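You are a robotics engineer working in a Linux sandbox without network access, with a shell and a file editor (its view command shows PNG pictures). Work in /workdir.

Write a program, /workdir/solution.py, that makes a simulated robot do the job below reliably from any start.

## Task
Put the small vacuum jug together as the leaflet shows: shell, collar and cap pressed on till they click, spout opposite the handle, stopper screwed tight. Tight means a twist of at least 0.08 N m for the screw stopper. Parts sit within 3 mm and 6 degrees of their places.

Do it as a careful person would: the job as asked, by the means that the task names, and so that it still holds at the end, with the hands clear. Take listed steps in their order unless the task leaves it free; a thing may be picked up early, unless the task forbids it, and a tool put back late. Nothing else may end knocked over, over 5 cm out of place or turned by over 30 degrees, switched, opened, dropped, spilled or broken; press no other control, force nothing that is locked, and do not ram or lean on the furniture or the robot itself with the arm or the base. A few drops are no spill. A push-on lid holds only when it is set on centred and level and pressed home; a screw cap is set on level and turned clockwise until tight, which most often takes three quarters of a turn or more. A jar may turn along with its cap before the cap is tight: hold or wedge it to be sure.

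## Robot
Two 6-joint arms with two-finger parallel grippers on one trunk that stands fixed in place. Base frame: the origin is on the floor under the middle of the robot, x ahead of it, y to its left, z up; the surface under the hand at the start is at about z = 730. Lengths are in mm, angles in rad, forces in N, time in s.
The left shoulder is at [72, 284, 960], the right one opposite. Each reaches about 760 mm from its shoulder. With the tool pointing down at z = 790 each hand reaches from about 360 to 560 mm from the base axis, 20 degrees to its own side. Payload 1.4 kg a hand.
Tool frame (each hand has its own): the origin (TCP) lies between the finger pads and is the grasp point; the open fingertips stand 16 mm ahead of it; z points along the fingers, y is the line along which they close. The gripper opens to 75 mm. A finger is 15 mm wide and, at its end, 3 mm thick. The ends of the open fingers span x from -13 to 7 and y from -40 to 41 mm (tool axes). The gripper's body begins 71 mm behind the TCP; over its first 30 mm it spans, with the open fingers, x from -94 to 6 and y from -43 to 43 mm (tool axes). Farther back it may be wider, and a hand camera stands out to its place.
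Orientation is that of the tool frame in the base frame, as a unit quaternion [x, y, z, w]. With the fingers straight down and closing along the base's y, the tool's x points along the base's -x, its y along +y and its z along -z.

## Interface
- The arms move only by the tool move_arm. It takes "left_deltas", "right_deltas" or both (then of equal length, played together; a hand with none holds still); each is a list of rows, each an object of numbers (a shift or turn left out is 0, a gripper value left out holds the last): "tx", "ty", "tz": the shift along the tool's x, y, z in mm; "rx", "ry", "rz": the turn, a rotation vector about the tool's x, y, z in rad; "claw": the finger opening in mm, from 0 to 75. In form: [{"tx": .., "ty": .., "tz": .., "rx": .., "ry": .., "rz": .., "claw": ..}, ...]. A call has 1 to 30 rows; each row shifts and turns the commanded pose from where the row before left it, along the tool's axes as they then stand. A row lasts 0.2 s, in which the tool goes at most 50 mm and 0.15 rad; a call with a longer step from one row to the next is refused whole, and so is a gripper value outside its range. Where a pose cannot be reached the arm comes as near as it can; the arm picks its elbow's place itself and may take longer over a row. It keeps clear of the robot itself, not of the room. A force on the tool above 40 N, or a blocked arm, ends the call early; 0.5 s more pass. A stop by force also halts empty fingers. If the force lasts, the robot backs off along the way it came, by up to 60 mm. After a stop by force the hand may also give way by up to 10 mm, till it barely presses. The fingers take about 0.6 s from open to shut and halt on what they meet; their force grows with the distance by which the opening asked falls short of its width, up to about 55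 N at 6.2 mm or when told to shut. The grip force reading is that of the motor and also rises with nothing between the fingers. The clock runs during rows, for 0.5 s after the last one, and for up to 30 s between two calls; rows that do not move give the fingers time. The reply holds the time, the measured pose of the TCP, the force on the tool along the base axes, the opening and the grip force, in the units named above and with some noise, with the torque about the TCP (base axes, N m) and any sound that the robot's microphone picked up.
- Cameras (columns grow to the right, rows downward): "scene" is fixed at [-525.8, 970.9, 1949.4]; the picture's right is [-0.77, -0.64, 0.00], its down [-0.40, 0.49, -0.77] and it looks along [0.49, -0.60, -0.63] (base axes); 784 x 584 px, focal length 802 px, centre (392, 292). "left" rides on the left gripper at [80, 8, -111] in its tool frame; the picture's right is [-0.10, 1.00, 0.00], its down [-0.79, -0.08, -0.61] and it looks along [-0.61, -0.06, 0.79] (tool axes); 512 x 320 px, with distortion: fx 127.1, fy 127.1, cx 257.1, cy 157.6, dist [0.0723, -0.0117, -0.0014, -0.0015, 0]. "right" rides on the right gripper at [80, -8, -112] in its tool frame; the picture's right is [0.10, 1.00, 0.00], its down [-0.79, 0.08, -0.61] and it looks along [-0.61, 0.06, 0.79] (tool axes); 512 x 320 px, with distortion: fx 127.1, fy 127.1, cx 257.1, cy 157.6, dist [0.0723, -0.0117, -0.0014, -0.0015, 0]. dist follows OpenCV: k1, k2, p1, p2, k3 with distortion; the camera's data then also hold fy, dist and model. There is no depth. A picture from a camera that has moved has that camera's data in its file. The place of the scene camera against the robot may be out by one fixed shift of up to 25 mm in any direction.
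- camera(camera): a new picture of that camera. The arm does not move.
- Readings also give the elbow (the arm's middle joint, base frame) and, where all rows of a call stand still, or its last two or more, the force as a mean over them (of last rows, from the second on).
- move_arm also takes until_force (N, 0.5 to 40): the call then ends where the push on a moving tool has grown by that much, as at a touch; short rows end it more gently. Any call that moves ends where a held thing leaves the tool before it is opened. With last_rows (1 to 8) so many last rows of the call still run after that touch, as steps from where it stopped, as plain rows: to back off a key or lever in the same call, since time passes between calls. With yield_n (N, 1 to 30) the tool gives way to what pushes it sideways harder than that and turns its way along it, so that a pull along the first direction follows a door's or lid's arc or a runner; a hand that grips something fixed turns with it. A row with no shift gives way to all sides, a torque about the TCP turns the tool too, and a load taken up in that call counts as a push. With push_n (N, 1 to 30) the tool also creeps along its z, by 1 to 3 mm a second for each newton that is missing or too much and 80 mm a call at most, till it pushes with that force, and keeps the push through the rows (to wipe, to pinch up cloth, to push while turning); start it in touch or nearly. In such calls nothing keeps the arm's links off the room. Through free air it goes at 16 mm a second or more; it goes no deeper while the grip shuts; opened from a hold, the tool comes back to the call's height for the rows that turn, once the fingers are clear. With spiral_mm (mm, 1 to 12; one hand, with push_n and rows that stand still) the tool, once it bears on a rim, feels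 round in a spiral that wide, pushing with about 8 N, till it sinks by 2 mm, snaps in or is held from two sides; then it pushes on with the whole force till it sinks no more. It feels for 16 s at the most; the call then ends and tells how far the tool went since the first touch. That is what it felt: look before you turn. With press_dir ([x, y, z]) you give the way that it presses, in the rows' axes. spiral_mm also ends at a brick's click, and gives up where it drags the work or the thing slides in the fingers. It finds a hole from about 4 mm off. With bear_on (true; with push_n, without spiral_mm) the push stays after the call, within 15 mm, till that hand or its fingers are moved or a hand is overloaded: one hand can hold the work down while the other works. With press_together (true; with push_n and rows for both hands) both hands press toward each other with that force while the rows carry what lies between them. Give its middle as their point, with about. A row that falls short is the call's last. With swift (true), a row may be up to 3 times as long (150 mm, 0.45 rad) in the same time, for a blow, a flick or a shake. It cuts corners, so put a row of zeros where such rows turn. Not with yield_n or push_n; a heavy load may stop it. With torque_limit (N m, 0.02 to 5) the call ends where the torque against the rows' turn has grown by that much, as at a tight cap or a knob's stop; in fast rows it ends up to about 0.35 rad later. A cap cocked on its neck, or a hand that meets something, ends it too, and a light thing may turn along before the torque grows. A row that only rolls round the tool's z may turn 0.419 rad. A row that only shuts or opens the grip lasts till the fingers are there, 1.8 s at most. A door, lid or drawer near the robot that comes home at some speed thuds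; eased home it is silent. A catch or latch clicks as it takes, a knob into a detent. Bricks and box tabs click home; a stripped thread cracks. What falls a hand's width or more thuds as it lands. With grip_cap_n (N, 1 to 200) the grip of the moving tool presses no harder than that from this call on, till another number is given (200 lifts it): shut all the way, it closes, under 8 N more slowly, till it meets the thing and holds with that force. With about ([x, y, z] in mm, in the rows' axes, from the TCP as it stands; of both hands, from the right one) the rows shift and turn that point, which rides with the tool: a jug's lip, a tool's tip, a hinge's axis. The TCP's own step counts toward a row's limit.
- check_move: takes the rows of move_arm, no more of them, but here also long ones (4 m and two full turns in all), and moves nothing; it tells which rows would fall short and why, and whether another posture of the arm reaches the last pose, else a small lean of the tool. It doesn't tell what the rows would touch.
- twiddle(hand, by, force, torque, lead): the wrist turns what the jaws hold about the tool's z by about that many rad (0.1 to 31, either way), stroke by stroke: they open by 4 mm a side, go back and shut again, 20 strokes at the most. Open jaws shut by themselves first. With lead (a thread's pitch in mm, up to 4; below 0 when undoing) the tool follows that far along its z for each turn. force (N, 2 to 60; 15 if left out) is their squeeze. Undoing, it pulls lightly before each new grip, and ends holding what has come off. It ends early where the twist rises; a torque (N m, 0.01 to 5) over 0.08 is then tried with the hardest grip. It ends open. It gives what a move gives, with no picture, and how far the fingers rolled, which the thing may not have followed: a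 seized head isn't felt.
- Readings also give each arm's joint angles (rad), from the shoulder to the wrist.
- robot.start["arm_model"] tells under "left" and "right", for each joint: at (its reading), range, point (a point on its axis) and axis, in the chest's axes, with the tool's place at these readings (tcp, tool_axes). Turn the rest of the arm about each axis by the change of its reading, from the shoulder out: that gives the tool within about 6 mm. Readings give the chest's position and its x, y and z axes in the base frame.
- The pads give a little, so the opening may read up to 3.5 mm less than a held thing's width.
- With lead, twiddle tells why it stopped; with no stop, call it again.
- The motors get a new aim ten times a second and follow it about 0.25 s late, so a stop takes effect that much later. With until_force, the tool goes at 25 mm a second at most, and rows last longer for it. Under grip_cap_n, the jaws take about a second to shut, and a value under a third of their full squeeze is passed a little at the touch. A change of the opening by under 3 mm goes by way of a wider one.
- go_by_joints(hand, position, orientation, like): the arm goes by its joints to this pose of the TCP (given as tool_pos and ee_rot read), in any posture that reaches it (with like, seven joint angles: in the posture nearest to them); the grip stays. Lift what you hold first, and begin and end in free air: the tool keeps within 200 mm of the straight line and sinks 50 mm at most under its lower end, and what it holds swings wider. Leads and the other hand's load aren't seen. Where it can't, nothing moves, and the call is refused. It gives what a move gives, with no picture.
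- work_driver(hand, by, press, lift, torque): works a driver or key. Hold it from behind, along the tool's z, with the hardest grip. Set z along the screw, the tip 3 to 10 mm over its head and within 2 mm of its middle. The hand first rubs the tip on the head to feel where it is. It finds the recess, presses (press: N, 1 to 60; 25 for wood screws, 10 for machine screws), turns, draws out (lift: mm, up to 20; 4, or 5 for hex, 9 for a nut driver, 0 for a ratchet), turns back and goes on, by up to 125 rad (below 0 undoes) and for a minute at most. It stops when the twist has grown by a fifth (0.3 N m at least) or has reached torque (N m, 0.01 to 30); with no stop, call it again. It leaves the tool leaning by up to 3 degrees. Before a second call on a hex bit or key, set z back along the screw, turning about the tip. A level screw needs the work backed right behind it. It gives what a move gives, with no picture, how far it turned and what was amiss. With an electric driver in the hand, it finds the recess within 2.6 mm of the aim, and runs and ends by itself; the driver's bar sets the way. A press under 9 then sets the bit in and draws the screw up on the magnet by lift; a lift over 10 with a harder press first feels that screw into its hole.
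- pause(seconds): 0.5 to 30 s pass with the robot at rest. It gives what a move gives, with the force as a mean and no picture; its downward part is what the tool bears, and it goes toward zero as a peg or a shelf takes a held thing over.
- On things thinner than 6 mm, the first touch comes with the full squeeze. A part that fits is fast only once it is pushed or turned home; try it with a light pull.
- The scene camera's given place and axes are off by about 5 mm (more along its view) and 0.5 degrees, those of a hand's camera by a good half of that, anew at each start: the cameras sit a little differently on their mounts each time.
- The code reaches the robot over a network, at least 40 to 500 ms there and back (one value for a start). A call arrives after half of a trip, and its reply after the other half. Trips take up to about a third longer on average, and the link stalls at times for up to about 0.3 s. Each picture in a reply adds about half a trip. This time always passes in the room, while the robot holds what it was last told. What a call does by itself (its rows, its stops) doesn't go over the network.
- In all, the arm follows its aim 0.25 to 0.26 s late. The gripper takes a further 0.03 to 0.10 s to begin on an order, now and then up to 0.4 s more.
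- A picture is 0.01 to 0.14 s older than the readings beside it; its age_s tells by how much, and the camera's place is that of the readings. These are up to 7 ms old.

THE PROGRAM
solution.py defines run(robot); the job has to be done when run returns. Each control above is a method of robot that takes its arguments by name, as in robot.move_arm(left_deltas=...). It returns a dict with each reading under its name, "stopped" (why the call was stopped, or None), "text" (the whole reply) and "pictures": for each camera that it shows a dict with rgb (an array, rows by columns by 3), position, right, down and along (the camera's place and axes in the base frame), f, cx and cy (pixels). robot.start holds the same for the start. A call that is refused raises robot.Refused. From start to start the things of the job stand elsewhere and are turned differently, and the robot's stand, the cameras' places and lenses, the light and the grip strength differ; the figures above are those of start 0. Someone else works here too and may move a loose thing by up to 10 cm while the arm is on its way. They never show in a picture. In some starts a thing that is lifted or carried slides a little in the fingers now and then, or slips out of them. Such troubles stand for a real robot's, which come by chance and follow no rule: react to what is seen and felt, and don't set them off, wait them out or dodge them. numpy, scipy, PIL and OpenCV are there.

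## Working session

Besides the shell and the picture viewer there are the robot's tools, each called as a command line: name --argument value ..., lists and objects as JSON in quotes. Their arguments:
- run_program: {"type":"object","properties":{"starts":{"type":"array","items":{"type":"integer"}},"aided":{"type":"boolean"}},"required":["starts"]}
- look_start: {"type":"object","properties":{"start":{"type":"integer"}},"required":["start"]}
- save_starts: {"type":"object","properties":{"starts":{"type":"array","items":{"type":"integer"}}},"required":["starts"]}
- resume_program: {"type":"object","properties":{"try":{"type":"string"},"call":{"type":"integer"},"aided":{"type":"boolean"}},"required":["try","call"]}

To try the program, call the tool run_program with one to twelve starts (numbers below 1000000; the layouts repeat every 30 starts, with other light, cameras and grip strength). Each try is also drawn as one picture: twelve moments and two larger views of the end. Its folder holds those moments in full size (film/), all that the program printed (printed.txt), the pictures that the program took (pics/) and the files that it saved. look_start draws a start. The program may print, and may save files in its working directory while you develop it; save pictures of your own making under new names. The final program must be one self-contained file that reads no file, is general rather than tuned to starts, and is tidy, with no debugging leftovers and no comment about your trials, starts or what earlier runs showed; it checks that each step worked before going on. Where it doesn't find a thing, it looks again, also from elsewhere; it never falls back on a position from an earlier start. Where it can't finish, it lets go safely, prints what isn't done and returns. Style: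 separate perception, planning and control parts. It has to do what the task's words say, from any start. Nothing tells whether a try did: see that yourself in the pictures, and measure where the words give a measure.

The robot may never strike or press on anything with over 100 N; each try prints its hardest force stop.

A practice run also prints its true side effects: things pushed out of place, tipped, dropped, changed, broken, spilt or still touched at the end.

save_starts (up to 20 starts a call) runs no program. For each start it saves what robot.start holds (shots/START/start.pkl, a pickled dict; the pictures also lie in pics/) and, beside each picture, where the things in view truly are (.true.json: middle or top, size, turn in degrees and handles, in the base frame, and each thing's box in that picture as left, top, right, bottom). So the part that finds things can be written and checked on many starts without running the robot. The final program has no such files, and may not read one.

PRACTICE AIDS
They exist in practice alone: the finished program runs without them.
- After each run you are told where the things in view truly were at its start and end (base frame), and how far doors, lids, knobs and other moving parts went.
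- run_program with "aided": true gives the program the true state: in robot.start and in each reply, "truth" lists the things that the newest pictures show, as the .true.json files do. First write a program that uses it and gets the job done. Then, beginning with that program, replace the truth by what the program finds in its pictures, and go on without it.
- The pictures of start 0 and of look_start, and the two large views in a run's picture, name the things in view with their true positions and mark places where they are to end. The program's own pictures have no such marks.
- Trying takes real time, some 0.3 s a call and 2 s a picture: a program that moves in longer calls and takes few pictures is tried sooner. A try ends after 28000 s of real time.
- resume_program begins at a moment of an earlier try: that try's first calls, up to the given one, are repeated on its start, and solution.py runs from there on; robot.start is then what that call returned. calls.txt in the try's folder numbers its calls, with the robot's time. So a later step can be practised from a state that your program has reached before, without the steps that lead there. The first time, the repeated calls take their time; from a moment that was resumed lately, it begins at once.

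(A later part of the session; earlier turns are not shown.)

```bash
cd /workdir && cat src/f_control.py; cat dj.py
```

```text
# ======================================================================================
# Control
# ======================================================================================

FIRM = 30  # N, the fingers' force on a part that is carried


class Arms:
    """Moves the arms by their joints. The aim leads each joint by what friction and load hold back."""

    FRICTION = np.array([[0.4, 0.2, 0.3, 0.6, 0.7, 0.6], [0, 0.11, 0.11, 0.12, 0.12, 0]]) * DEG
    STIFFNESS = np.array([80, 80, 80, 10, 10, 10]) * 1000.0

    def __init__(self, robot, world):
        self.robot, self.world = robot, world
        self.aim = {hand: world.kin[hand].at.copy() for hand in HANDS}
        self.command = {hand: world.kin[hand].tool for hand in HANDS}
        self.load = {hand: np.zeros(6) for hand in HANDS}
        self.weight = {hand: 0.0 for hand in HANDS}
        self.reply, self.heard = robot.start, []

    def take(self, reply):
        self.reply = reply
        self.heard += [sound.strip() for line in reply["text"].splitlines() if line.startswith("heard:")
                       for sound in line[6:].split(",")]
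        for hand in HANDS:
            self.world.note_tool(hand, Pose(reply[hand + "_tool_pos"], Rotation.from_quat(reply[hand + "_ee_rot"]).as_matrix()))
            self.world.gaps[hand] = reply[hand + "_finger_gap"]
        return reply

    def read(self, hand):
        return self.world.joints[hand].q

    def friction(self, hand, q):
        """How far friction lets each joint lag; it grows with the weight on the joint."""
        return self.FRICTION[0] + self.FRICTION[1] * np.abs(self.world.weight_torques(hand, q))

    def holding(self, hand, q):
        """The aim that holds the arm, with what it carries, at a posture."""
        tool, points, axes = self.world.kin[hand].chain(q)
        return q + self.load[hand] + np.cross(axes, tool.p - points)[:, 2] * self.weight[hand] / self.STIFFNESS

    def picture(self, camera):
        return self.world.stamp(Picture(camera, self.robot.camera(camera=camera)["pictures"][camera]))

    def play(self, hand, aims, claws=None, **options):
        """Sends one row for each aim, or more where the step is too long for a row. Tells if all were reached."""
        kin, rows = self.world.kin[hand], []
        for aim, claw in zip(aims, claws or [None] * len(aims)):
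            step = self.command[hand].inv() @ kin.forward(aim)
            count = 1 + int(max(np.linalg.norm(step.p) / 42, np.linalg.norm(rotvec(step.R)) / 0.13))
            for q in np.linspace(self.aim[hand], aim, count + 1)[1:]:
                step = self.command[hand].inv() @ kin.forward(q)
                shift, turn = np.round(step.p, 1), np.round(rotvec(step.R), 4)
                self.command[hand] = self.command[hand] @ Pose(shift, rot(turn))
                rows.append(dict(zip(("tx", "ty", "tz", "rx", "ry", "rz"), np.r_[shift, turn].tolist())))
                if claw is not None:
                    rows[-1]["claw"] = float(np.clip(claw, 0, OPEN))
            self.aim[hand] = np.array(aim)
        for first in range(0, len(rows), 30):
            try:
                reply = self.take(self.robot.move_arm(**{hand + "_deltas": rows[first:first + 30]}, **options))
            except self.robot.Refused as refusal:
                reply = {"stopped": str(refusal)}
            if reply["stopped"] or "out of reach" in reply["text"]:
                self.take_over(hand)
                if reply["stopped"]:
                    raise Trouble(reply["stopped"])
                return False
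        return True

    def take_over(self, hand):
        """After a stop the robot's aim is its own: sets it to where the arm stands."""
        self.aim[hand] = self.within(hand, self.holding(hand, self.read(hand)))
        pose = self.command[hand] = self.world.kin[hand].forward(self.aim[hand])
        with contextlib.suppress(self.robot.Refused):
            self.take(self.robot.go_by_joints(hand=hand, position=pose.p.tolist(),
                                              orientation=Rotation.from_matrix(pose.R).as_quat().tolist()))

    def within(self, hand, q):
        kin = self.world.kin[hand]
        return np.clip(q, kin.limits[:, 0] + 0.004, kin.limits[:, 1] - 0.004)

    def follow(self, hand, way, pace=30, **options):
        """Goes through postures at `pace` mm a row."""
        points = [self.read(hand)]
        for q in way:
            points += list(np.linspace(points[-1], q, 2 + int(sweep(points[-1], q) / pace))[1:])
            if pace > 12 and q is not way[-1]:
                points.append(q)
        aims, side = [], np.clip((self.aim[hand] - self.holding(hand, points[0])) / self.friction(hand, points[0]), -1, 1)
        for before, q in zip(points, points[1:]):
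            side = np.clip(side + (q - before) / (0.08 * DEG), -1, 1)
            aims.append(self.within(hand, self.holding(hand, q) + 0.9 * side * self.friction(hand, q)))
        return self.play(hand, aims + aims[-1:], **options)

    def travel(self, hand, goal, margins=(22,)):
        """Goes to a posture if there is a free way to it."""
        room, self.load[hand] = Room(self.world, hand), np.clip(self.load[hand], -0.5 * DEG, 0.5 * DEG)
        way = next(filter(None, (room.path(goal, margin) for margin in margins)), None)
        return way is not None and self.follow(hand, way)

    def posture(self, hand, tool):
        q = self.world.reading_for(hand, tool)
        if q is None or self.world.kin[hand].slack(q) < 0:
            raise Trouble("a pose is out of the %s arm's reach" % hand)
        return q

    def straight(self, hand, tool, pace):
        """Postures every `pace` mm on the straight way to a pose."""
        start = self.world.tool(hand)
        turn = rotvec(tool.R @ start.R.T)
        count = 1 + int((np.linalg.norm(tool.p - start.p) + 200 * np.linalg.norm(turn)) / pace)
        return [self.posture(hand, Pose(start.p + s * (tool.p - start.p), rot(s * turn) @ start.R))
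                for s in np.arange(1, count + 1) / count]

    def line(self, hand, tool, pace=8):
        return self.follow(hand, self.straight(hand, tool, pace), 12)

    def sway(self, hand, way, cycles=3, lead=0.0, learn=False, strength=1.35, **options):
        """Goes slowly through postures while the aims swing about them, so that the joints don't stick."""
        goal, course = way[-1], way[-1] - way[max(len(way) - 3, 0)]
        way = np.array([self.holding(hand, q) for q in way]) + lead
        count = 4 * cycles
        swing = (-1.0) ** (np.arange(count) // 2) * np.minimum(strength, 0.65 + 0.065 * np.arange(count)[::-1])
        along = np.linspace(0, len(way) - 1, count - 2)
        points = np.stack([np.interp(along, range(len(way)), joint) for joint in way.T], 1)
        points = np.vstack([points, way[-1], way[-1]])
        friction = self.friction(hand, goal)
        points += 0.3 * friction * np.clip(course / (1.5 * DEG), -1, 1)
        aims = points + swing[:, None] * friction * self.world.kin[hand].signs * [1, 1, -1, 1, -1, 1]
        self.world.joints[hand] = Joints(self.read(hand))
        done = self.play(hand, [self.within(hand, q) for q in np.vstack([aims, points[-2:]])], **options)
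        if done and learn:
            self.load[hand] = np.clip(self.load[hand] + learn * (goal - self.read(hand)), -2.5 * DEG, 2.5 * DEG)
        return done

    def settle(self, hand, tool, point=PINCH, within=0.8, rounds=5):
        """Brings the point (in the tool's frame) to where the pose has it, and learns the joints' load."""
        for turn in range(rounds):
            self.sway(hand, [self.posture(hand, tool)], learn=0.8 if turn < 2 else 0.5)
            if np.linalg.norm((self.world.tool(hand).apply(point) - tool.apply(point)) * [1, 1, 0.6]) < within:
                return True
        return False

    def dipped(self, hand, q, depth):
        """The posture with the shoulder alone turned so that the tool is lower by `depth`."""
        tool, points, axes = self.world.kin[hand].chain(q)
        return q - np.eye(6)[1] * depth / np.cross(axes[1], tool.p - points[1])[2]

    def dip(self, hand, depth):
        """Lowers the tool by the shoulder alone. The other joints stay stuck, so its course is exact."""
        goal = self.dipped(hand, self.read(hand), depth)
        lead = np.sign(goal - self.read(hand)) * self.friction(hand, goal)
        aims = np.tile(self.aim[hand], (5, 1))
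        aims[:, 1] = np.linspace(self.holding(hand, self.read(hand)) + lead / 2, self.holding(hand, goal) + lead, 4)[[0, 1, 2, 3, 3], 1]
        return self.play(hand, list(aims))

    def glide(self, hand, tool, strength=1.0, **options):
        """Takes the tool straight to a pose, swaying."""
        way = self.straight(hand, tool, 10)
        return self.sway(hand, [self.read(hand)] + way, 2 + len(way) // 2, strength=strength, **options)

    def relax(self, hand):
        """Takes the strain out of the joints."""
        aim = self.within(hand, self.holding(hand, self.read(hand)))
        self.play(hand, list(np.linspace(self.aim[hand], aim, 4)[1:]))

    def strain(self, hand, point, force, torque=np.zeros(3)):
        """The lead of the aim at which the arm bears on a point with a force (N) and a torque (N mm)."""
        _, points, axes = self.world.true_chain(hand, self.world.joints[hand])
        return (np.cross(axes, point - points) @ force + axes @ torque) / self.STIFFNESS

    def twist(self, hand, axis):
        """The torque (N m) that resists a clockwise turn about an upright axis through a point."""
        lever = (self.world.tool(hand).p - axis) / 1000
        return self.reply[hand + "_ft_torque"][2] + np.cross(lever, self.reply[hand + "_ft_force"])[2]

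    def fingers(self, hand, gap, force=FIRM):
        self.play(hand, [self.aim[hand]] * 3, [gap] * 3, grip_cap_n=force)
        return self.world.gaps[hand]


class Thread:
    """Follows the screwing of the stopper. Near the end its seal is squeezed, and then it meets a firm stop.

    The steps grow small there, since a twist of twice TIGHT would wrench the collar off; so could a hard grip.
    """

    DEPTH, TURNS, TIGHT = 6.0, 3 * np.pi, 0.19

    def __init__(self):
        self.turned, self.twists, self.tight = 0.0, [], False

    @property
    def height(self):
        return self.DEPTH * max(1 - self.turned / self.TURNS, 0)

    @property
    def ending(self):
        return self.rise(1) > 0.08 or self.turned > self.TURNS - 45 * DEG

    @property
    def bearing(self):
        """The force with which the hand bears down, so that the table holds the jug."""
        return 4.5 if self.turned > self.TURNS - 45 * DEG else 1.5

    @property
    def grip(self):
        """The fingers' force: it grows if the stopper is not tight when it should be."""
        return float(np.interp(self.turned - self.TURNS, [0, 120 * DEG], [7, 20]))

    @property
    def step(self):
        if self.rise(3) > 0.07:
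            return 1 * DEG
        return (3 if self.ending else 12) * DEG

    def rise(self, count):
        """By how much the last twists exceed those of the free run, which are the joints' friction."""
        return np.mean(self.twists[-count:]) - np.median(self.twists[:36]) if len(self.twists) > 4 else 0.0

    def seen(self, height):
        if abs(height - self.height) > 2.5:
            self.turned = self.TURNS * np.clip(1 - height / self.DEPTH, 0, 1)

    def note(self, step, twist):
        self.turned += step
        self.twists.append(twist)
        self.tight = self.height < 1.5 and self.rise(1) > self.TIGHT and self.rise(5) > 0.09
"""dev harness round Job: logging, truth boot, saved states"""
from dv import *
from S import *
import resource, harness, pickle, sys, traceback, os, time
def fmt(v): return '['+' '.join('%.1f'%x for x in v)+']'
SAVE_AT=[]
class Dev(Job):
    def __init__(s,robot,state=None):
        s.out=open('out.txt','w',buffering=1); s.t0=time.time()
        if not hasattr(robot,'log'): os.system('cp -r /workdir/src /workdir/dj.py .')
        if state is None: s.rb=harness.Logged(robot); Job.__init__(s,s.rb)
        else:
            d,arms,n=pickle.load(open(state,'rb')); s.rb=harness.Logged(robot,n); s.__dict__.update(dict(done=[],hushed=0,mended=0),**d); s.world.__dict__.setdefault('votes',{}); s.world.__dict__.setdefault('failed',{h:[] for h in HANDS}); s.world.__dict__.setdefault('first_doubt',0*s.world.P); s.arms=Arms(s.rb,s.world); s.arms.__dict__.update(arms)
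        A=s.arms; take=A.take
        def logged(reply):
            n=len(A.heard); r=take(reply); s.line(r,A.heard[n:])
            if s.rb.n in SAVE_AT: s.save(s.rb.n)
            return r
        A.take=logged; play=A.play
        def played(hand,*a,**k): s.hand=hand; return play(hand,*a,**k)
        A.play=played; s.hand='left'
        fp=S.__dict__.setdefault('_fit',S.fit_picture)
        def fitted(W,pic,names,fine=True):
            if not fine: return fp(W,pic,names,False)
            if W is s.world and getattr(s,'name','') in os.environ.get('PRI','').split(): s.dump_prior(pic)
            v=fp(W,pic,names)
            if W is s.world:
                if v: s.p('  look',pic.camera,' '.join('%s %.2f/%.1f'%(n[:4],*x) for n,x in v.items() if x[0]<.3 or W.parent.get(n) or n in('foot',getattr(s,'name',''))),s.held(),s.truth_of(getattr(s,'name','')))
                cv2.imwrite(f'o_{s.rb.n:03d}_{pic.camera}.jpg',overlay(W,pic,3 if pic.camera!='scene' else 2)[...,::-1])
            return v
        S.fit_picture=fitted
    def dump_prior(s,pic):
        W=s.world; f=sys._getframe(2); names=[]
        while f: names.append(f.f_code.co_name); f=f.f_back
        with open('priors.pk','ab') as o: pickle.dump((s.rb.n,pic.camera,getattr(s,'name',''),names[:4],{k:v for k,v in W.__dict__.items() if k!='lens'}),o)
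    def p(s,*a): print('[%d]'%s.rb.n,*a,file=s.out)
    def truth_of(s,name):
        t=[t for t in s.rb.truth.values() if NAMES.get(t['name'])==name and t['call']==s.rb.n]
        if not t or name not in s.world.parent: return ''
        t=t[0]; P=s.world.pose(name); c=P.apply([{'shell':22,'collar':8.5}.get(name,0),0,SHAPES[name].height/2])
        return '| true %s z%d-%d t%d err %s'%(fmt(t['centre'][:2]),*t['foot_top_z'],t['tilt'],fmt(c-t['centre']))+(' yaw %d err %.1f%s'%(t['yaw'],wrap(P.yaw-(t['yaw']+180*(name=='shell'))*DEG)/DEG,'?'*(name in s.world.votes)) if name in('shell','collar') else '')
    def in_hand(s,n,p):
        W=s.world; t=[t for t in s.rb.truth.values() if NAMES.get(t['name'])==n and t['call']==s.rb.n]; T=W.tool(p); ax=W.relative(n,p).R[:,2]
        return ' {%s %d %.1f %.1f %s}'%(n[:4],np.degrees(np.arctan2(ax[0],-ax[2])),W.relative(n,p).inv().apply(PINCH)[2],(W.relative(n,p).p-PINCH)@np.cross(ax,[0,1,0]),'%.0f'%(wrap(t[0]['yaw']*DEG-heading(T.R[:,1]))/DEG) if t else '-')
    def held(s):
        W=s.world; o=''
        for n,p in W.parent.items():
            if p in HANDS or n==getattr(s,'name','') and p:
                P=W.pose(n)
                if PARTS[n].on in W.parent and np.linalg.norm((P.p-seat_of(W,n).p)[:2])<25: o+=' off%s lean%s'%(fmt(P.p-seat_of(W,n).p),fmt(P.R[:2,2]/DEG))
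                if p in HANDS and sys._getframe(1).f_code.co_name=='fitted': r=W.relative(n,p).inv(); o+=' pinch%s'%fmt(r.apply(PINCH))+s.in_hand(n,p)
        return o
    def line(s,r,heard):
        f=sys._getframe(2); names=[]
        while f:
            if '/src' in f.f_code.co_filename and f.f_code.co_name not in('play','run','fit','set_on','follow'): names.append(f.f_code.co_name)
            f=f.f_back
        h=s.hand; s.p('/'.join(names[:3][::-1]),h[0],s.held() or fmt(s.world.tool(h).apply(PINCH)),'F',fmt(r[h+'_ft_force']),'gap',r[h+'_finger_gap'],'STOP '+r['stopped'] if r['stopped'] else '','HEARD %s'%heard if heard else '')
    def save(s,tag):
        d={k:v for k,v in s.__dict__.items() if k not in('out','rb','arms','t0')}
        pickle.dump((d,{k:v for k,v in s.arms.__dict__.items() if k not in('robot','world','take','play')},s.rb.n),open(f'state_{tag}.pk','wb')); s.p('STATE',tag,'t=%d cpu=%d rss=%d'%(time.time()-s.t0,time.process_time(),resource.getrusage(0).ru_maxrss/1024))
    def take(s,name,move):
        s.name=name; s.p('MOVE',name,move.hand,'pitch %d az %d'%(move.pitch/DEG,wrap(move.azimuth)/DEG),fmt(s.world.pose(name).p),'->',fmt(move.goal.p)); Job.take(s,name,move)
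    def fit(s,name):
        s.save('pre_'+name); Job.fit(s,name); s.p('DONE',name)
    def note(s,t):
        k=getattr(s,'k',0); s.k=len(t.twists)
        s.p('#stroke turned %d'%(t.turned/DEG),' '.join('%d'%(100*x) for x in t.twists[k:]),t.tight,s.tr('shell','collar','stopper'))
    def tr(s,*names):
        o=''
        for t in s.rb.truth.values():
            n=NAMES.get(t['name'])
            if n and (not names or n in names): o+=' %s(%d,%d z%d-%d y%d t%d)'%(n[:4],*t['centre'][:2],*t['foot_top_z'],t['yaw'],t['tilt'])
        return o
    def stroke(s,hand,pitch,az,t): r=Job.stroke(s,hand,pitch,az,t); s.note(t); return r
    def step(s,n):
        s.name=n
        try: Job.step(s,n)
        except Trouble as e: s.p('trouble',e,s.tr(n)); s.save('t%d'%s.rb.n); raise
        except Exception: s.p('CRASH',traceback.format_exc()); s.save('t%d'%s.rb.n); raise
    def recover(s,n,afresh=False):
        try: Job.recover(s,n,afresh); s.p('#recovered',s.errors())
        except Trouble as e: s.p('trouble in recover',e,s.tr(n)); raise
        except Exception: s.p('CRASH',traceback.format_exc()); raise
    def errors(s):
        T=truth_table(s.rb.truth.values()); W=s.world
        return ' '.join('%s:%s'%(n[:3],'%d'%np.linalg.norm((W.pose(n).p-T[n][0])[:2]) if n in W.parent and n in T else '-') for n in PARTS)
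    def find(s,*a,**k):
        n=s.rb.n; Job.find(s,*a,**k)
        if s.rb.n>n+1: s.p('#found',s.errors())
def guarded(robot,f,state=None):
    j=Dev(robot,state)
    try: f(j)
    except Trouble as e: j.p('TROUBLE',e,j.tr(getattr(j,'name',''))); j.save('trouble')
    except Exception: j.p('CRASH',traceback.format_exc())

def whole(j): j.work(); j.clear_hands(); j.look('scene'); j.p('END',j.tr())
```

```bash
cd /workdir && sed -n 1,330p src/g_job.py
```

```text
# ======================================================================================
# Job
# ======================================================================================

SEEN = 0.33
SURVEY = 7
ATTEMPTS = 8
STEPS = list(PARTS)[1:]
FAULTS = (Trouble, ArithmeticError, LookupError, RuntimeError, ValueError)
SEATED = [0.7, 0.7, 0.3, 0.4 * DEG, 0.4 * DEG, 2 * DEG]
PRESSES = (4, 8, 12, 16, 21, 26)
SEARCH = [(0, 0), (0, 0)] + [r * np.array([np.cos(2.4 * k), np.sin(2.4 * k)]) for k, r in enumerate(np.linspace(0.7, 2.4, 10))]


class Job:
    """The leaflet's steps."""

    def __init__(self, robot):
        self.world = World(robot.start)
        self.arms = Arms(robot, self.world)
        self.screwed, self.done, self.hushed, self.mended = Thread(), [], 0, 0

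    # ---- looking

    def look(self, *cameras):
        """Takes pictures into the filter. Gives, for each part in view, how well they bear it out."""
        support = {}
        for camera in cameras:
            for name, (value, _) in fit_picture(self.world, self.arms.picture(camera), list(self.world.parent)).items():
                support[name] = max(value, support.get(name, 0))
        return support

    def confirm(self, name, *cameras):
        support = self.look(*cameras)
        if support.get(name, 0) < SEEN:
            raise Trouble("the %s is not where it should be" % name)
        return support

    def check_hold(self, name, hand, *cameras, slide=1.0):
        """Measures anew how the part lies in the fingers."""
        self.feel_hold(name, hand)
        self.world.loosen(name, slide * np.array([1, 0.1, 1, 0.3 * DEG, 1.2 * DEG, 0.3 * DEG]), PINCH)
        self.world.loosen_turn(name, slide * 1.3 * DEG)
        return self.confirm(name, *cameras, hand)

    def outlooks(self, search):
        """Takes the cameras to one place after another, and names the camera that is ready."""
        world, arms = self.world, self.arms
        for hand in HANDS:
            self.park(hand)
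        yield "scene"
        for hand in HANDS:
            yield from (hand for q in survey_postures(world, hand) if arms.travel(hand, q))
            self.park(hand)
        for _ in range(8):
            point = search.next_place()
            hand = min(HANDS, key=lambda h: np.linalg.norm(point - world.kin[h].base))
            self.park(OTHER[hand])
            points = point + 40 * np.vstack([np.eye(3)[:2], -np.eye(3)[:2]])
            if any(arms.travel(hand, q) for q in viewpoints(world, hand, points, distance=260, elevation=60 * DEG)):
                yield hand

    def find(self, *cameras, pictures=1):
        """Looks till the place of every part is known: first with the cameras as they stand, then from elsewhere."""
        world, search = self.world, Search(self.world)
        for camera in itertools.chain(cameras, self.outlooks(search)):
            search.add(self.arms.picture(camera))
            if len(search.album) >= pictures and not world.missing():
                break
        search.refit(fine=True)
        world.known = np.vstack([world.known] + [world.pose(name).p[:2] for name in world.loose()])

    def find_jug(self):
        """Looks for the jug round the place where it stood."""
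        largest = max(self.world.jug(), key=lambda name: SHAPES[name].bound)
        if self.look("scene", *HANDS).get(largest, 0) < SEEN:
            for hand in HANDS:
                self.park(hand)
            self.world.loosen("foot", [45, 45, 0, 0, 0, 0])
            self.look("scene", *HANDS)

    def feel_hold(self, name, hand):
        if self.world.gaps[hand] < SHUT or abs(self.world.gaps[hand] - PARTS[name].width + 1) > 3.5:
            raise Trouble("the fingers do not hold the %s" % name)

    def watch(self, hand, points, busy, elevation):
        """Brings a hand's camera to where it sees the points well, clear of the other arm's postures `busy`."""
        world, other = self.world, OTHER[hand]
        keep_off = np.vstack([world.arm_balls(other, Joints(q), OPEN) for q in busy])
        across = (world.tool(other, Joints(busy[-1])) @ world.mount[other]).p - points.mean(0)
        distance = 125 + 0.55 * np.ptp(points[:, 2])
        any(self.arms.travel(hand, q) for q in viewpoints(world, hand, points, across, keep_off, distance, elevation))

    def watch_seat(self, name, hand, busy):
        seat, ring = seat_of(self.world, name).p, 28 * np.vstack([np.eye(3)[:2], -np.eye(3)[:2]])
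        top = np.clip(headroom(self.world, name) + 14, 0, 30) + SHAPES[name].height
        self.watch(hand, np.vstack([seat + ring, seat + ring + UP * top]), busy, (35 if name == "collar" else 20) * DEG)

    def inspect(self, name):
        """Looks at a part from near by till its handle or spout is found."""
        world, across = self.world, None
        if name in world.missing():
            raise Trouble("cannot find the " + name)
        for _ in range(3):
            if name not in world.votes:
                return
            points = placed(world.pose(name), SHAPES[name].balls())[:, :3]
            hand = min(HANDS, key=lambda h: np.linalg.norm(points.mean(0) - world.kin[h].base))
            self.park(OTHER[hand])
            any(self.arms.travel(hand, q) for q in viewpoints(world, hand, points, across, distance=190, elevation=60 * DEG))
            self.confirm(name, hand)
            across = (world.tool(hand) @ world.mount[hand]).p - points.mean(0)
        if name in world.votes:
            raise Trouble("it is not clear which way the %s is turned" % name)

    # ---- moving

    def go(self, hand, goal, then=()):
        """Travels to a posture; the other arm first makes room for it and for the postures `then`."""
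        world, other = self.world, OTHER[hand]
        load = Room(world, hand).load
        mine = np.vstack([np.vstack([world.arm_balls(hand, Joints(q), OPEN), placed(world.tool(hand, Joints(q)), load)])
                          for q in [*np.linspace(self.arms.read(hand), goal, 5)[1:], *then]])
        if ball_gap(mine, world.arm_balls(other)) < 35:
            self.park(other)
        if not self.arms.travel(hand, goal):
            self.park(other)
            if not self.arms.travel(hand, goal, (22, 12, 6)):
                raise Trouble("no free way for the %s arm" % hand)

    def park(self, hand):
        if sweep(self.arms.read(hand), parked(self.world, hand)) > 30:
            self.arms.travel(hand, parked(self.world, hand), (22, 12, 6))

    def holding_at(self, name, hand, pose):
        """The tool's pose that gives the held part this pose."""
        return pose @ self.world.relative(hand, name)

    # ---- handling

    def grip(self, name, move, force=FIRM):
        world, arms, hand = self.world, self.arms, move.hand

        def at(lift=0.0):
            return grasp(name, world.pose(name), move.azimuth, move.pitch).shifted(UP * lift)

        q = arms.posture(hand, at())
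        arms.fingers(hand, opening(name))
        self.go(hand, Room(world, hand).raised(q, SHAPES[name].height - PARTS[name].tip + 30), [q])
        world.loosen(name, [2, 2, 0, 0, 0, 0])
        self.confirm(name, hand)
        arms.follow(hand, [arms.posture(hand, at(lift)) for lift in (25, 17, 9)], 12)
        arms.settle(hand, at(6), rounds=1)
        self.confirm(name, hand)
        world.failed[hand].append(q)
        if not arms.settle(hand, at(), within=1.2) and np.linalg.norm(world.tool(hand).apply(PINCH) - at().apply(PINCH)) > 5:
            raise Trouble("the hand does not get to the %s" % name)
        arms.fingers(hand, 0, force)
        self.feel_hold(name, hand)
        tool, pose = world.tool(hand), world.pose(name)
        aside = (tool.local(pose.apply(UP * PARTS[name].tip))[1] + PARTS[name].aside) * tool.R[:, 1]
        world.put(name, hand, pose.shifted(-aside), [0.3, 0.6, 0.3, 0.2 * DEG, 0.2 * DEG, 1.5 * DEG])
        world.loosen(name, [1.2, 0, 1.2, 0.7 * DEG, 1.2 * DEG, 0.7 * DEG], PINCH)

    def take(self, name, move):
        arms, hand = self.arms, move.hand
        self.grip(name, move)
        arms.weight[hand] = PARTS[name].weight
        arms.follow(hand, [Room(self.world, hand).raised(arms.read(hand), 28)], 6)
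        self.check_hold(name, hand)

    def let_go(self, name, hand, parent):
        world, arms = self.world, self.arms
        arms.weight[hand] = 0
        arms.relax(hand)
        pose = world.pose(name)
        arms.fingers(hand, opening(name))
        world.put(name, parent, pose, [1.5, 1.5, 2, 2 * DEG, 2 * DEG, 3 * DEG])
        room, q = Room(world, hand), arms.read(hand)
        arms.follow(hand, [room.raised(q, h) for h in np.linspace(0, SHAPES[name].height - PARTS[name].tip + 28, 5)[1:]], 7)

    def put_down(self, name, hand, goal):
        """Stands the held part on the table."""
        arms = self.arms
        q = arms.posture(hand, self.holding_at(name, hand, goal))
        self.go(hand, Room(self.world, hand).raised(q, 28), [q])
        with contextlib.suppress(Trouble):
            self.check_hold(name, hand, slide=3)
        arms.settle(hand, self.holding_at(name, hand, goal.shifted(UP * 12)), within=2.5)
        for _ in range(3):
            arms.glide(hand, self.holding_at(name, hand, goal.shifted(-2 * UP)))
            if self.world.pose(name).p[2] < TABLE + 1:
                break
        self.let_go(name, hand, None)
        self.world.put_on_table(name, standing(self.world.pose(name).p, self.world.pose(name).yaw), 2)
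        self.confirm(name, hand)

    # ---- setting a part on the jug

    def over_seat(self, name, turn, height):
        seat = seat_of(self.world, name)
        return Pose(seat.p + UP * height, seat.R if name == "collar" else turn)

    def height(self, name):
        return self.world.pose(name).p[2] - seat_of(self.world, name).p[2]

    def past(self, name, gate):
        """From the gate to the part's point that has to pass it."""
        own, other, level = gate
        return self.world.pose(name).apply(UP * own) - self.world.pose(other).apply(UP * level)

    def bring(self, name, hand, turn):
        """Holds the part over the jug, with the other hand's camera looking on."""
        world, arms = self.world, self.arms
        clear = headroom(world, name) + 14
        high, low = (arms.posture(hand, self.holding_at(name, hand, self.over_seat(name, turn, h))) for h in (clear, 0))
        self.go(hand, high, [low])
        self.feel_hold(name, hand)
        self.watch_seat(name, OTHER[hand], [high, low])
        support = self.check_hold(name, hand, OTHER[hand], slide=3)
        if max(support.get(other, 0) for other in world.jug()) < SEEN:
            raise Trouble("the jug is not where it stood")
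        if self.past(name, PARTS[name].gates[0])[2] > 20:
            arms.settle(hand, self.holding_at(name, hand, self.over_seat(name, turn, clear - 4)), world.relative(name, hand).p, 1.5)

    def tap(self, name, hand, turn, gate, offset, free, look):
        """Aims the part at a gate from a little above, and dips it in."""
        world, arms = self.world, self.arms
        own, other, level = gate

        def start():
            goal = self.over_seat(name, turn, 0)
            goal.p = world.pose(other).apply(UP * level) + np.append(offset, -own)
            return arms.dipped(hand, arms.posture(hand, self.holding_at(name, hand, goal)), -7)

        def miss():
            _, points, axes = world.true_chain(hand, world.joints[hand])
            course = np.cross(axes[1], world.pose(name).apply(UP * own) - points[1])
            away = self.past(name, gate)
            return np.linalg.norm((away - course * away[2] / course[2])[:2] - offset) + max(0, abs(away[2] - 7) - 4)

        if self.past(name, gate)[2] > 12:
            arms.glide(hand, world.tool(hand, Joints(start())))
        elif self.past(name, gate)[2] < 3:
            arms.dip(hand, self.past(name, gate)[2] - 6)
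        if look:
            arms.sway(hand, [start()], learn=0.6 * free)
            self.check_hold(name, hand, OTHER[hand])
        for turn_no in range(8):
            if miss() < (0.4 if free else 0.8) + 0.06 * turn_no:
                break
            arms.sway(hand, [start()], learn=0.45 if free else 0.2)
        for _ in range(2):
            arms.dip(hand, self.past(name, gate)[2] + 6)
            if self.past(name, gate)[2] < -3:
                break

    def thread(self, name, hand, turn):
        """Takes the part through its gates."""
        gates = PARTS[name].gates
        misses = dict.fromkeys(gates, 0)
        while ahead := [gate for gate in gates if self.past(name, gate)[2] > -3]:
            gate = ahead[0]
            if misses[gate] == len(SEARCH):
                raise Trouble("the %s does not go on the %s" % (name, gate[1]))
            if misses[gate]:
                self.jostle(gate[1])
            self.tap(name, hand, turn, gate, np.array(SEARCH[misses[gate]]), gate is gates[0], gate is gates[0] or misses[gate])
            self.feel_hold(name, hand)
            misses[gate] += 1

    def jostle(self, name):
        """Allows for what a touch may have done to the jug."""
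        self.world.loosen("foot", [0.7, 0.7, 0, 0, 0, 0.5 * DEG])
        if name == "liner":
            self.world.loosen(name, [0.2, 0.2, 0, 0.3 * DEG, 0.3 * DEG, 0])

    def sink(self, name, hand, turn, level=-2):
        """Lowers the part till it rests, or to a level above its seat."""
        while (height := self.height(name)) > level + 3:
            self.arms.glide(hand, self.holding_at(name, hand, self.over_seat(name, turn, max(height - 16, level))))
            if height - self.height(name) < 1.5:
                break

    def press(self, name, hand, forces):
        """Bears on the part with growing force, till it clicks. Tells whether it has."""
        arms, q = self.arms, self.arms.read(hand)
        per_newton = arms.strain(hand, self.world.pose(name).p, -UP)
        with contextlib.suppress(Trouble):
            for before, force in zip((0,) + forces, forces):
                if not self.clicked:
                    arms.sway(hand, [q + per_newton * before, q + per_newton * force], 2, strength=1.1)
        return self.clicked

    def listen(self):
        self.hushed = len(self.arms.heard)

    @property
    def clicked(self):
        return "snap" in self.arms.heard[self.hushed:]

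    @property
    def popped(self):
        return self.arms.heard.count("pop") > self.mended

    def set_on(self, name, hand, turn):
        part = PARTS[name]
        self.bring(name, hand, turn)
        self.listen()
        self.thread(name, hand, turn)
        if name == "stopper":
            return self.start_thread(hand, turn)
        self.sink(name, hand, turn)
        if name == "collar":
            self.aim_spout(hand)
        if part.clicks:
            if not self.press(name, hand, PRESSES):
                raise Trouble("the %s did not click" % name)
        else:
            if self.height(name) > 1.5:
                self.press(name, hand, (3,))
            self.check_hold(name, hand, OTHER[hand])
            if self.height(name) > 3.5:
                raise Trouble("the %s does not go down to its place" % name)
        self.let_go(name, hand, part.on)
        self.jostle(None)
        self.check_seat(name, hand, OTHER[hand])
```

```bash
cd /workdir && sed -n 330,600p src/g_job.py
```

```text
    def aim_spout(self, hand):
        """Turns the collar, which lies loose on the neck, till its spout is opposite the handle."""
        for _ in range(3):
            self.check_hold("collar", hand, OTHER[hand])
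            if self.clicked or abs(wrap(self.world.pose("collar").yaw - seat_of(self.world, "collar").yaw)) < 1.5 * DEG:
                return
            self.arms.glide(hand, self.holding_at("collar", hand, self.over_seat("collar", None, self.height("collar"))))

    def start_thread(self, hand, turn):
        """Lets the stopper go just above its thread, on which it centres itself."""
        self.sink("stopper", hand, turn, Thread.DEPTH + 4.5)
        self.let_go("stopper", hand, "collar")
        self.check_thread(Thread.DEPTH, hand, OTHER[hand])

    def check_thread(self, height, *cameras):
        """Measures how high the stopper stands on its thread."""
        world, seat = self.world, seat_of(self.world, "stopper")
        world.put("stopper", "collar", seat.shifted(UP * height), [0.8, 0.8, 2, 1.5 * DEG, 1.5 * DEG, 0])
        self.confirm("stopper", *cameras)
        if world.pose("stopper").tilt > 4 * DEG or self.height("stopper") > Thread.DEPTH + 2.5:
            raise Trouble("the stopper does not sit on its thread")
        return self.height("stopper")

    def stroke(self, hand, pitch, azimuths, thread):
        """Grips the stopper and turns it till the wrist's range ends or it is tight. Gives the last azimuth."""
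        world, arms, azimuth, grip = self.world, self.arms, azimuths[0], thread.grip
        arms.settle(hand, stopper_grasp(world, azimuth, pitch, thread.height), rounds=4)
        arms.fingers(hand, 0, grip)
        self.feel_hold("stopper", hand)
        while azimuth > azimuths[-1] + 0.5 * DEG and thread.grip < grip + 3 and not (thread.tight or self.popped):
            step = min(thread.step, azimuth - azimuths[-1])
            azimuth -= step
            arms.weight[hand] = -thread.bearing
            arms.follow(hand, [arms.posture(hand, stopper_grasp(world, azimuth, pitch, thread.height - 1))], 12)
            thread.note(step, arms.twist(hand, world.pose("stopper").p))
        arms.weight[hand] = 0
        arms.relax(hand)
        arms.fingers(hand, opening("stopper"))
        self.jostle(None)
        return azimuth

    def screw(self):
        """Screws the stopper down stroke by stroke. The hand comes and goes in the middle of its range."""
        world, arms, thread = self.world, self.arms, self.screwed
        hand, pitch, azimuths = plan_strokes(world)
        azimuth = middle = azimuths[len(azimuths) // 2]

        def swing(start, end):
            return [arms.posture(hand, stopper_grasp(world, between, pitch, thread.height + 3))
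                    for between in np.linspace(start, end, 2 + int(abs(end - start) / (12 * DEG)))]

        busy, low = swing(azimuths[0], azimuths[-1]), swing(middle, middle)[0]
        arms.fingers(hand, opening("stopper"))
        self.go(hand, Room(world, hand).raised(low, 45), busy)
        self.watch_seat("stopper", OTHER[hand], busy[::2] + [low])
        self.check_thread(thread.height, hand, OTHER[hand])
        arms.settle(hand, stopper_grasp(world, middle, pitch, thread.height + 24), within=2.5, rounds=3)
        arms.line(hand, stopper_grasp(world, middle, pitch, thread.height + 3))
        while not (thread.tight or self.popped):
            if thread.turned > 3 * thread.TURNS:
                raise Trouble("the stopper does not get tight")
            arms.follow(hand, swing(azimuth, azimuths[0]), 20)
            thread.seen(self.check_thread(thread.height, hand, OTHER[hand]))
            azimuth = self.stroke(hand, pitch, azimuths, thread)
        arms.follow(hand, swing(azimuth, middle), 20)
        arms.follow(hand, [Room(world, hand).raised(arms.read(hand), height) for height in (15, 30, 45)], 8)
        if not thread.tight:
            raise Trouble("a joint of the jug has come apart")
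        world.put("stopper", "collar", seat_of(world, "stopper"), [0.8, 0.8, 2, 1.5 * DEG, 1.5 * DEG, 0])
        self.check_seat("stopper", hand, OTHER[hand])

    def check_seat(self, name, *cameras):
        """Makes sure that the part sits in its place, and from then on takes it to be there."""
        world, part = self.world, PARTS[name]
        self.confirm(name, *cameras)
        pose, seat = world.pose(name), seat_of(world, name)
        if np.linalg.norm(pose.p - seat.p) > 3.5 or pose.tilt > 4 * DEG:
            raise Trouble("the %s does not sit in its place" % name)
        world.put(name, part.on, Pose(np.append((pose.p + seat.p)[:2] / 2, seat.p[2]), rot(UP * pose.yaw)), SEATED)

    def fit(self, name):
        if name in self.world.jug():
            return self.reseat(name)
        for needed in (name, "collar") if name == "shell" else (name,):
            self.inspect(needed)
        for _ in range(3):
            move, last = plan_move(self.world, name)
            self.take(name, move)
            if last:
                return self.set_on(name, move.hand, move.goal.R)
            self.put_down(name, move.hand, move.goal)
        raise Trouble("the %s cannot be brought to the jug" % name)

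    def place_foot(self):
        self.inspect("foot")
        move = plan_site(self.world)
        if move is not None:
            self.take("foot", move)
            self.put_down("foot", move.hand, move.goal)

    # ---- putting things right

    def withdraw(self, name, hand):
        """Lifts a held part straight off the jug."""
        world = self.world
        if name not in world.jug() and "foot" in world.jug() and PARTS[name].on in world.parent:
            lift = headroom(world, name) + 14 - self.height(name)
            if lift > 0 and np.linalg.norm((world.pose(name).p - seat_of(world, name).p)[:2]) < 40:
                self.arms.relax(hand)
                self.arms.glide(hand, world.tool(hand).shifted(UP * lift))

    def reseat(self, name):
        """Looks again at a part that was let go on the jug; if it does not sit right, it is set on anew."""
        world, part, support = self.world, PARTS[name], 0
        world.loosen(name, [2, 2, 3, 4 * DEG, 4 * DEG, 2 * DEG])
        for hand in HANDS:
            self.park(OTHER[hand])
            self.watch_seat(name, hand, [self.arms.read(OTHER[hand])])
            support = max(support, self.look(hand).get(name, 0))
        if name == "stopper" and self.screwed.turned:
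            return None
        with contextlib.suppress(Trouble):
            return self.check_thread(Thread.DEPTH, hand) if name == "stopper" else self.check_seat(name, hand)
        if part.clicks and self.clicked:
            return world.put(name, part.on, self.over_seat(name, rot(UP * world.pose(name).yaw), 0), SEATED)
        if support < SEEN:
            world.forget(name)
            raise Trouble("the %s is not on the jug" % name)
        move = plan_regrip(world, name, world.pose(name))
        self.grip(name, move)
        self.arms.weight[move.hand] = part.weight
        self.withdraw(name, move.hand)
        return self.set_on(name, move.hand, move.goal.R)

    def press_shoulder(self):
        """Presses the shell on the foot with the open fingertips, beside the collar."""
        world, arms = self.world, self.arms
        pose = seat_of(world, "collar").shifted(-44 * UP)
        move = plan_regrip(world, "collar", pose)
        hand, tool = move.hand, grasp("collar", pose, move.azimuth, move.pitch)
        top = max(world.pose(name).p[2] + SHAPES[name].height for name in world.jug())
        above = tool.shifted(UP * (top + 15 - pose.p[2] - PARTS["collar"].tip))
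        arms.fingers(hand, OPEN)
        self.go(hand, Room(world, hand).raised(arms.posture(hand, tool), above.p[2] - tool.p[2]), [arms.posture(hand, tool)])
        self.confirm("shell", hand)
        arms.settle(hand, above, rounds=2)
        self.listen()
        arms.glide(hand, tool)
        self.press("shell", hand, PRESSES[:3])
        arms.relax(hand)
        arms.glide(hand, above)

    def press_again(self, name):
        """Grips a part that may have come loose on the jug, turns it right and presses it home."""
        world = self.world
        world.loosen(name, [1, 1, 1, DEG, DEG, 3 * DEG])
        world.doubt_lug(name)
        self.inspect(name)
        move = plan_regrip(world, name, world.pose(name))
        self.grip(name, move, 10)
        self.listen()
        if name == "collar":
            self.aim_spout(move.hand)
        self.press(name, move.hand, PRESSES[:2 if name == "collar" else 4])
        self.let_go(name, move.hand, PARTS[name].on)
        self.jostle(None)
        self.check_seat(name, move.hand)

    def mend(self):
        """A pop tells that a joint has come apart, but not which: presses them all home again."""
        if self.popped:
            pops = self.arms.heard.count("pop")
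            for name in ("cap", "collar", "shell"):
                if name in self.done:
                    self.press_shoulder() if name == "shell" else self.press_again(name)
            self.mended = pops
        if self.popped:
            raise Trouble("a joint of the jug has come apart")

    def free_hands(self):
        """Puts down what a hand still holds, and takes both hands up and away from the parts."""
        world, arms = self.world, self.arms
        for hand in HANDS:
            if world.gaps[hand] < SHUT or hand not in world.parent.values():
                arms.weight[hand] = 0
            arms.relax(hand)
            for name in [name for name, parent in world.parent.items() if parent == hand]:
                if world.gaps[hand] < SHUT:
                    world.forget(name)
                elif name in self.done or PARTS[name].clicks and self.clicked and self.height(name) < 4:
                    self.let_go(name, hand, PARTS[name].on)
                else:
                    self.withdraw(name, hand)
                    self.find_jug() if len(world.jug()) > 1 else self.find(hand, OTHER[hand], "scene")
                    self.put_down(name, hand, plan_set_aside(world, name, hand))
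            if SHUT < world.gaps[hand] < OPEN - 2:
                arms.fingers(hand, min(OPEN, world.gaps[hand] + 16))
            room = Room(world, hand)
            if room.clearance(arms.read(hand)) < 10:
                arms.follow(hand, [room.raised(arms.read(hand), height) for height in (15, 30, 45)], 8)
            arms.fingers(hand, OPEN)

    def recover(self, name, afresh):
        """After a trouble: frees the hands, and finds out anew where the jug and the part are."""
        world = self.world
        self.free_hands()
        if afresh:
            world.doubt()
        if len(world.jug()) > 1:
            self.find_jug()
        if name in world.loose():
            world.forget(name)
        self.find(*sorted(HANDS, key=lambda hand: world.tool(hand).p[2]), "scene", pictures=SURVEY + 3 if afresh else 1)

    # ---- the whole job

    def step(self, name):
        self.find("scene")
        self.mend()
        if name == "buffer":
            self.place_foot()
        if name not in self.done:
            self.fit(name)
            if name == "stopper":
                self.screw()
            self.done.append(name)
        self.mend()

    def insist(self, name):
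        """Does a step, and after a trouble puts things right and tries again."""
        self.world.failed = {hand: [] for hand in HANDS}
        for attempt in range(ATTEMPTS):
            try:
                if attempt:
                    self.recover(name, afresh=attempt % 3 == 0)
                return self.step(name)
            except FAULTS as trouble:
                print("Trouble with the %s: %s" % (name, trouble))
        raise Trouble("gave up on the " + name)

    def clear_hands(self):
        for action in self.free_hands, *(functools.partial(self.park, hand) for hand in HANDS):
            with contextlib.suppress(*FAULTS):
                action()

    def work(self):
        self.find(pictures=SURVEY)
        for name in STEPS:
            self.insist(name)


def run(robot):
    job = Job(robot)
    try:
        job.work()
    except FAULTS as trouble:
        print("Stopped: %s" % trouble)
    job.clear_hands()
    left = [name for name in STEPS if name not in job.done]
    print("Not done: " + ", ".join(left) if left else "The jug is put together.")
```

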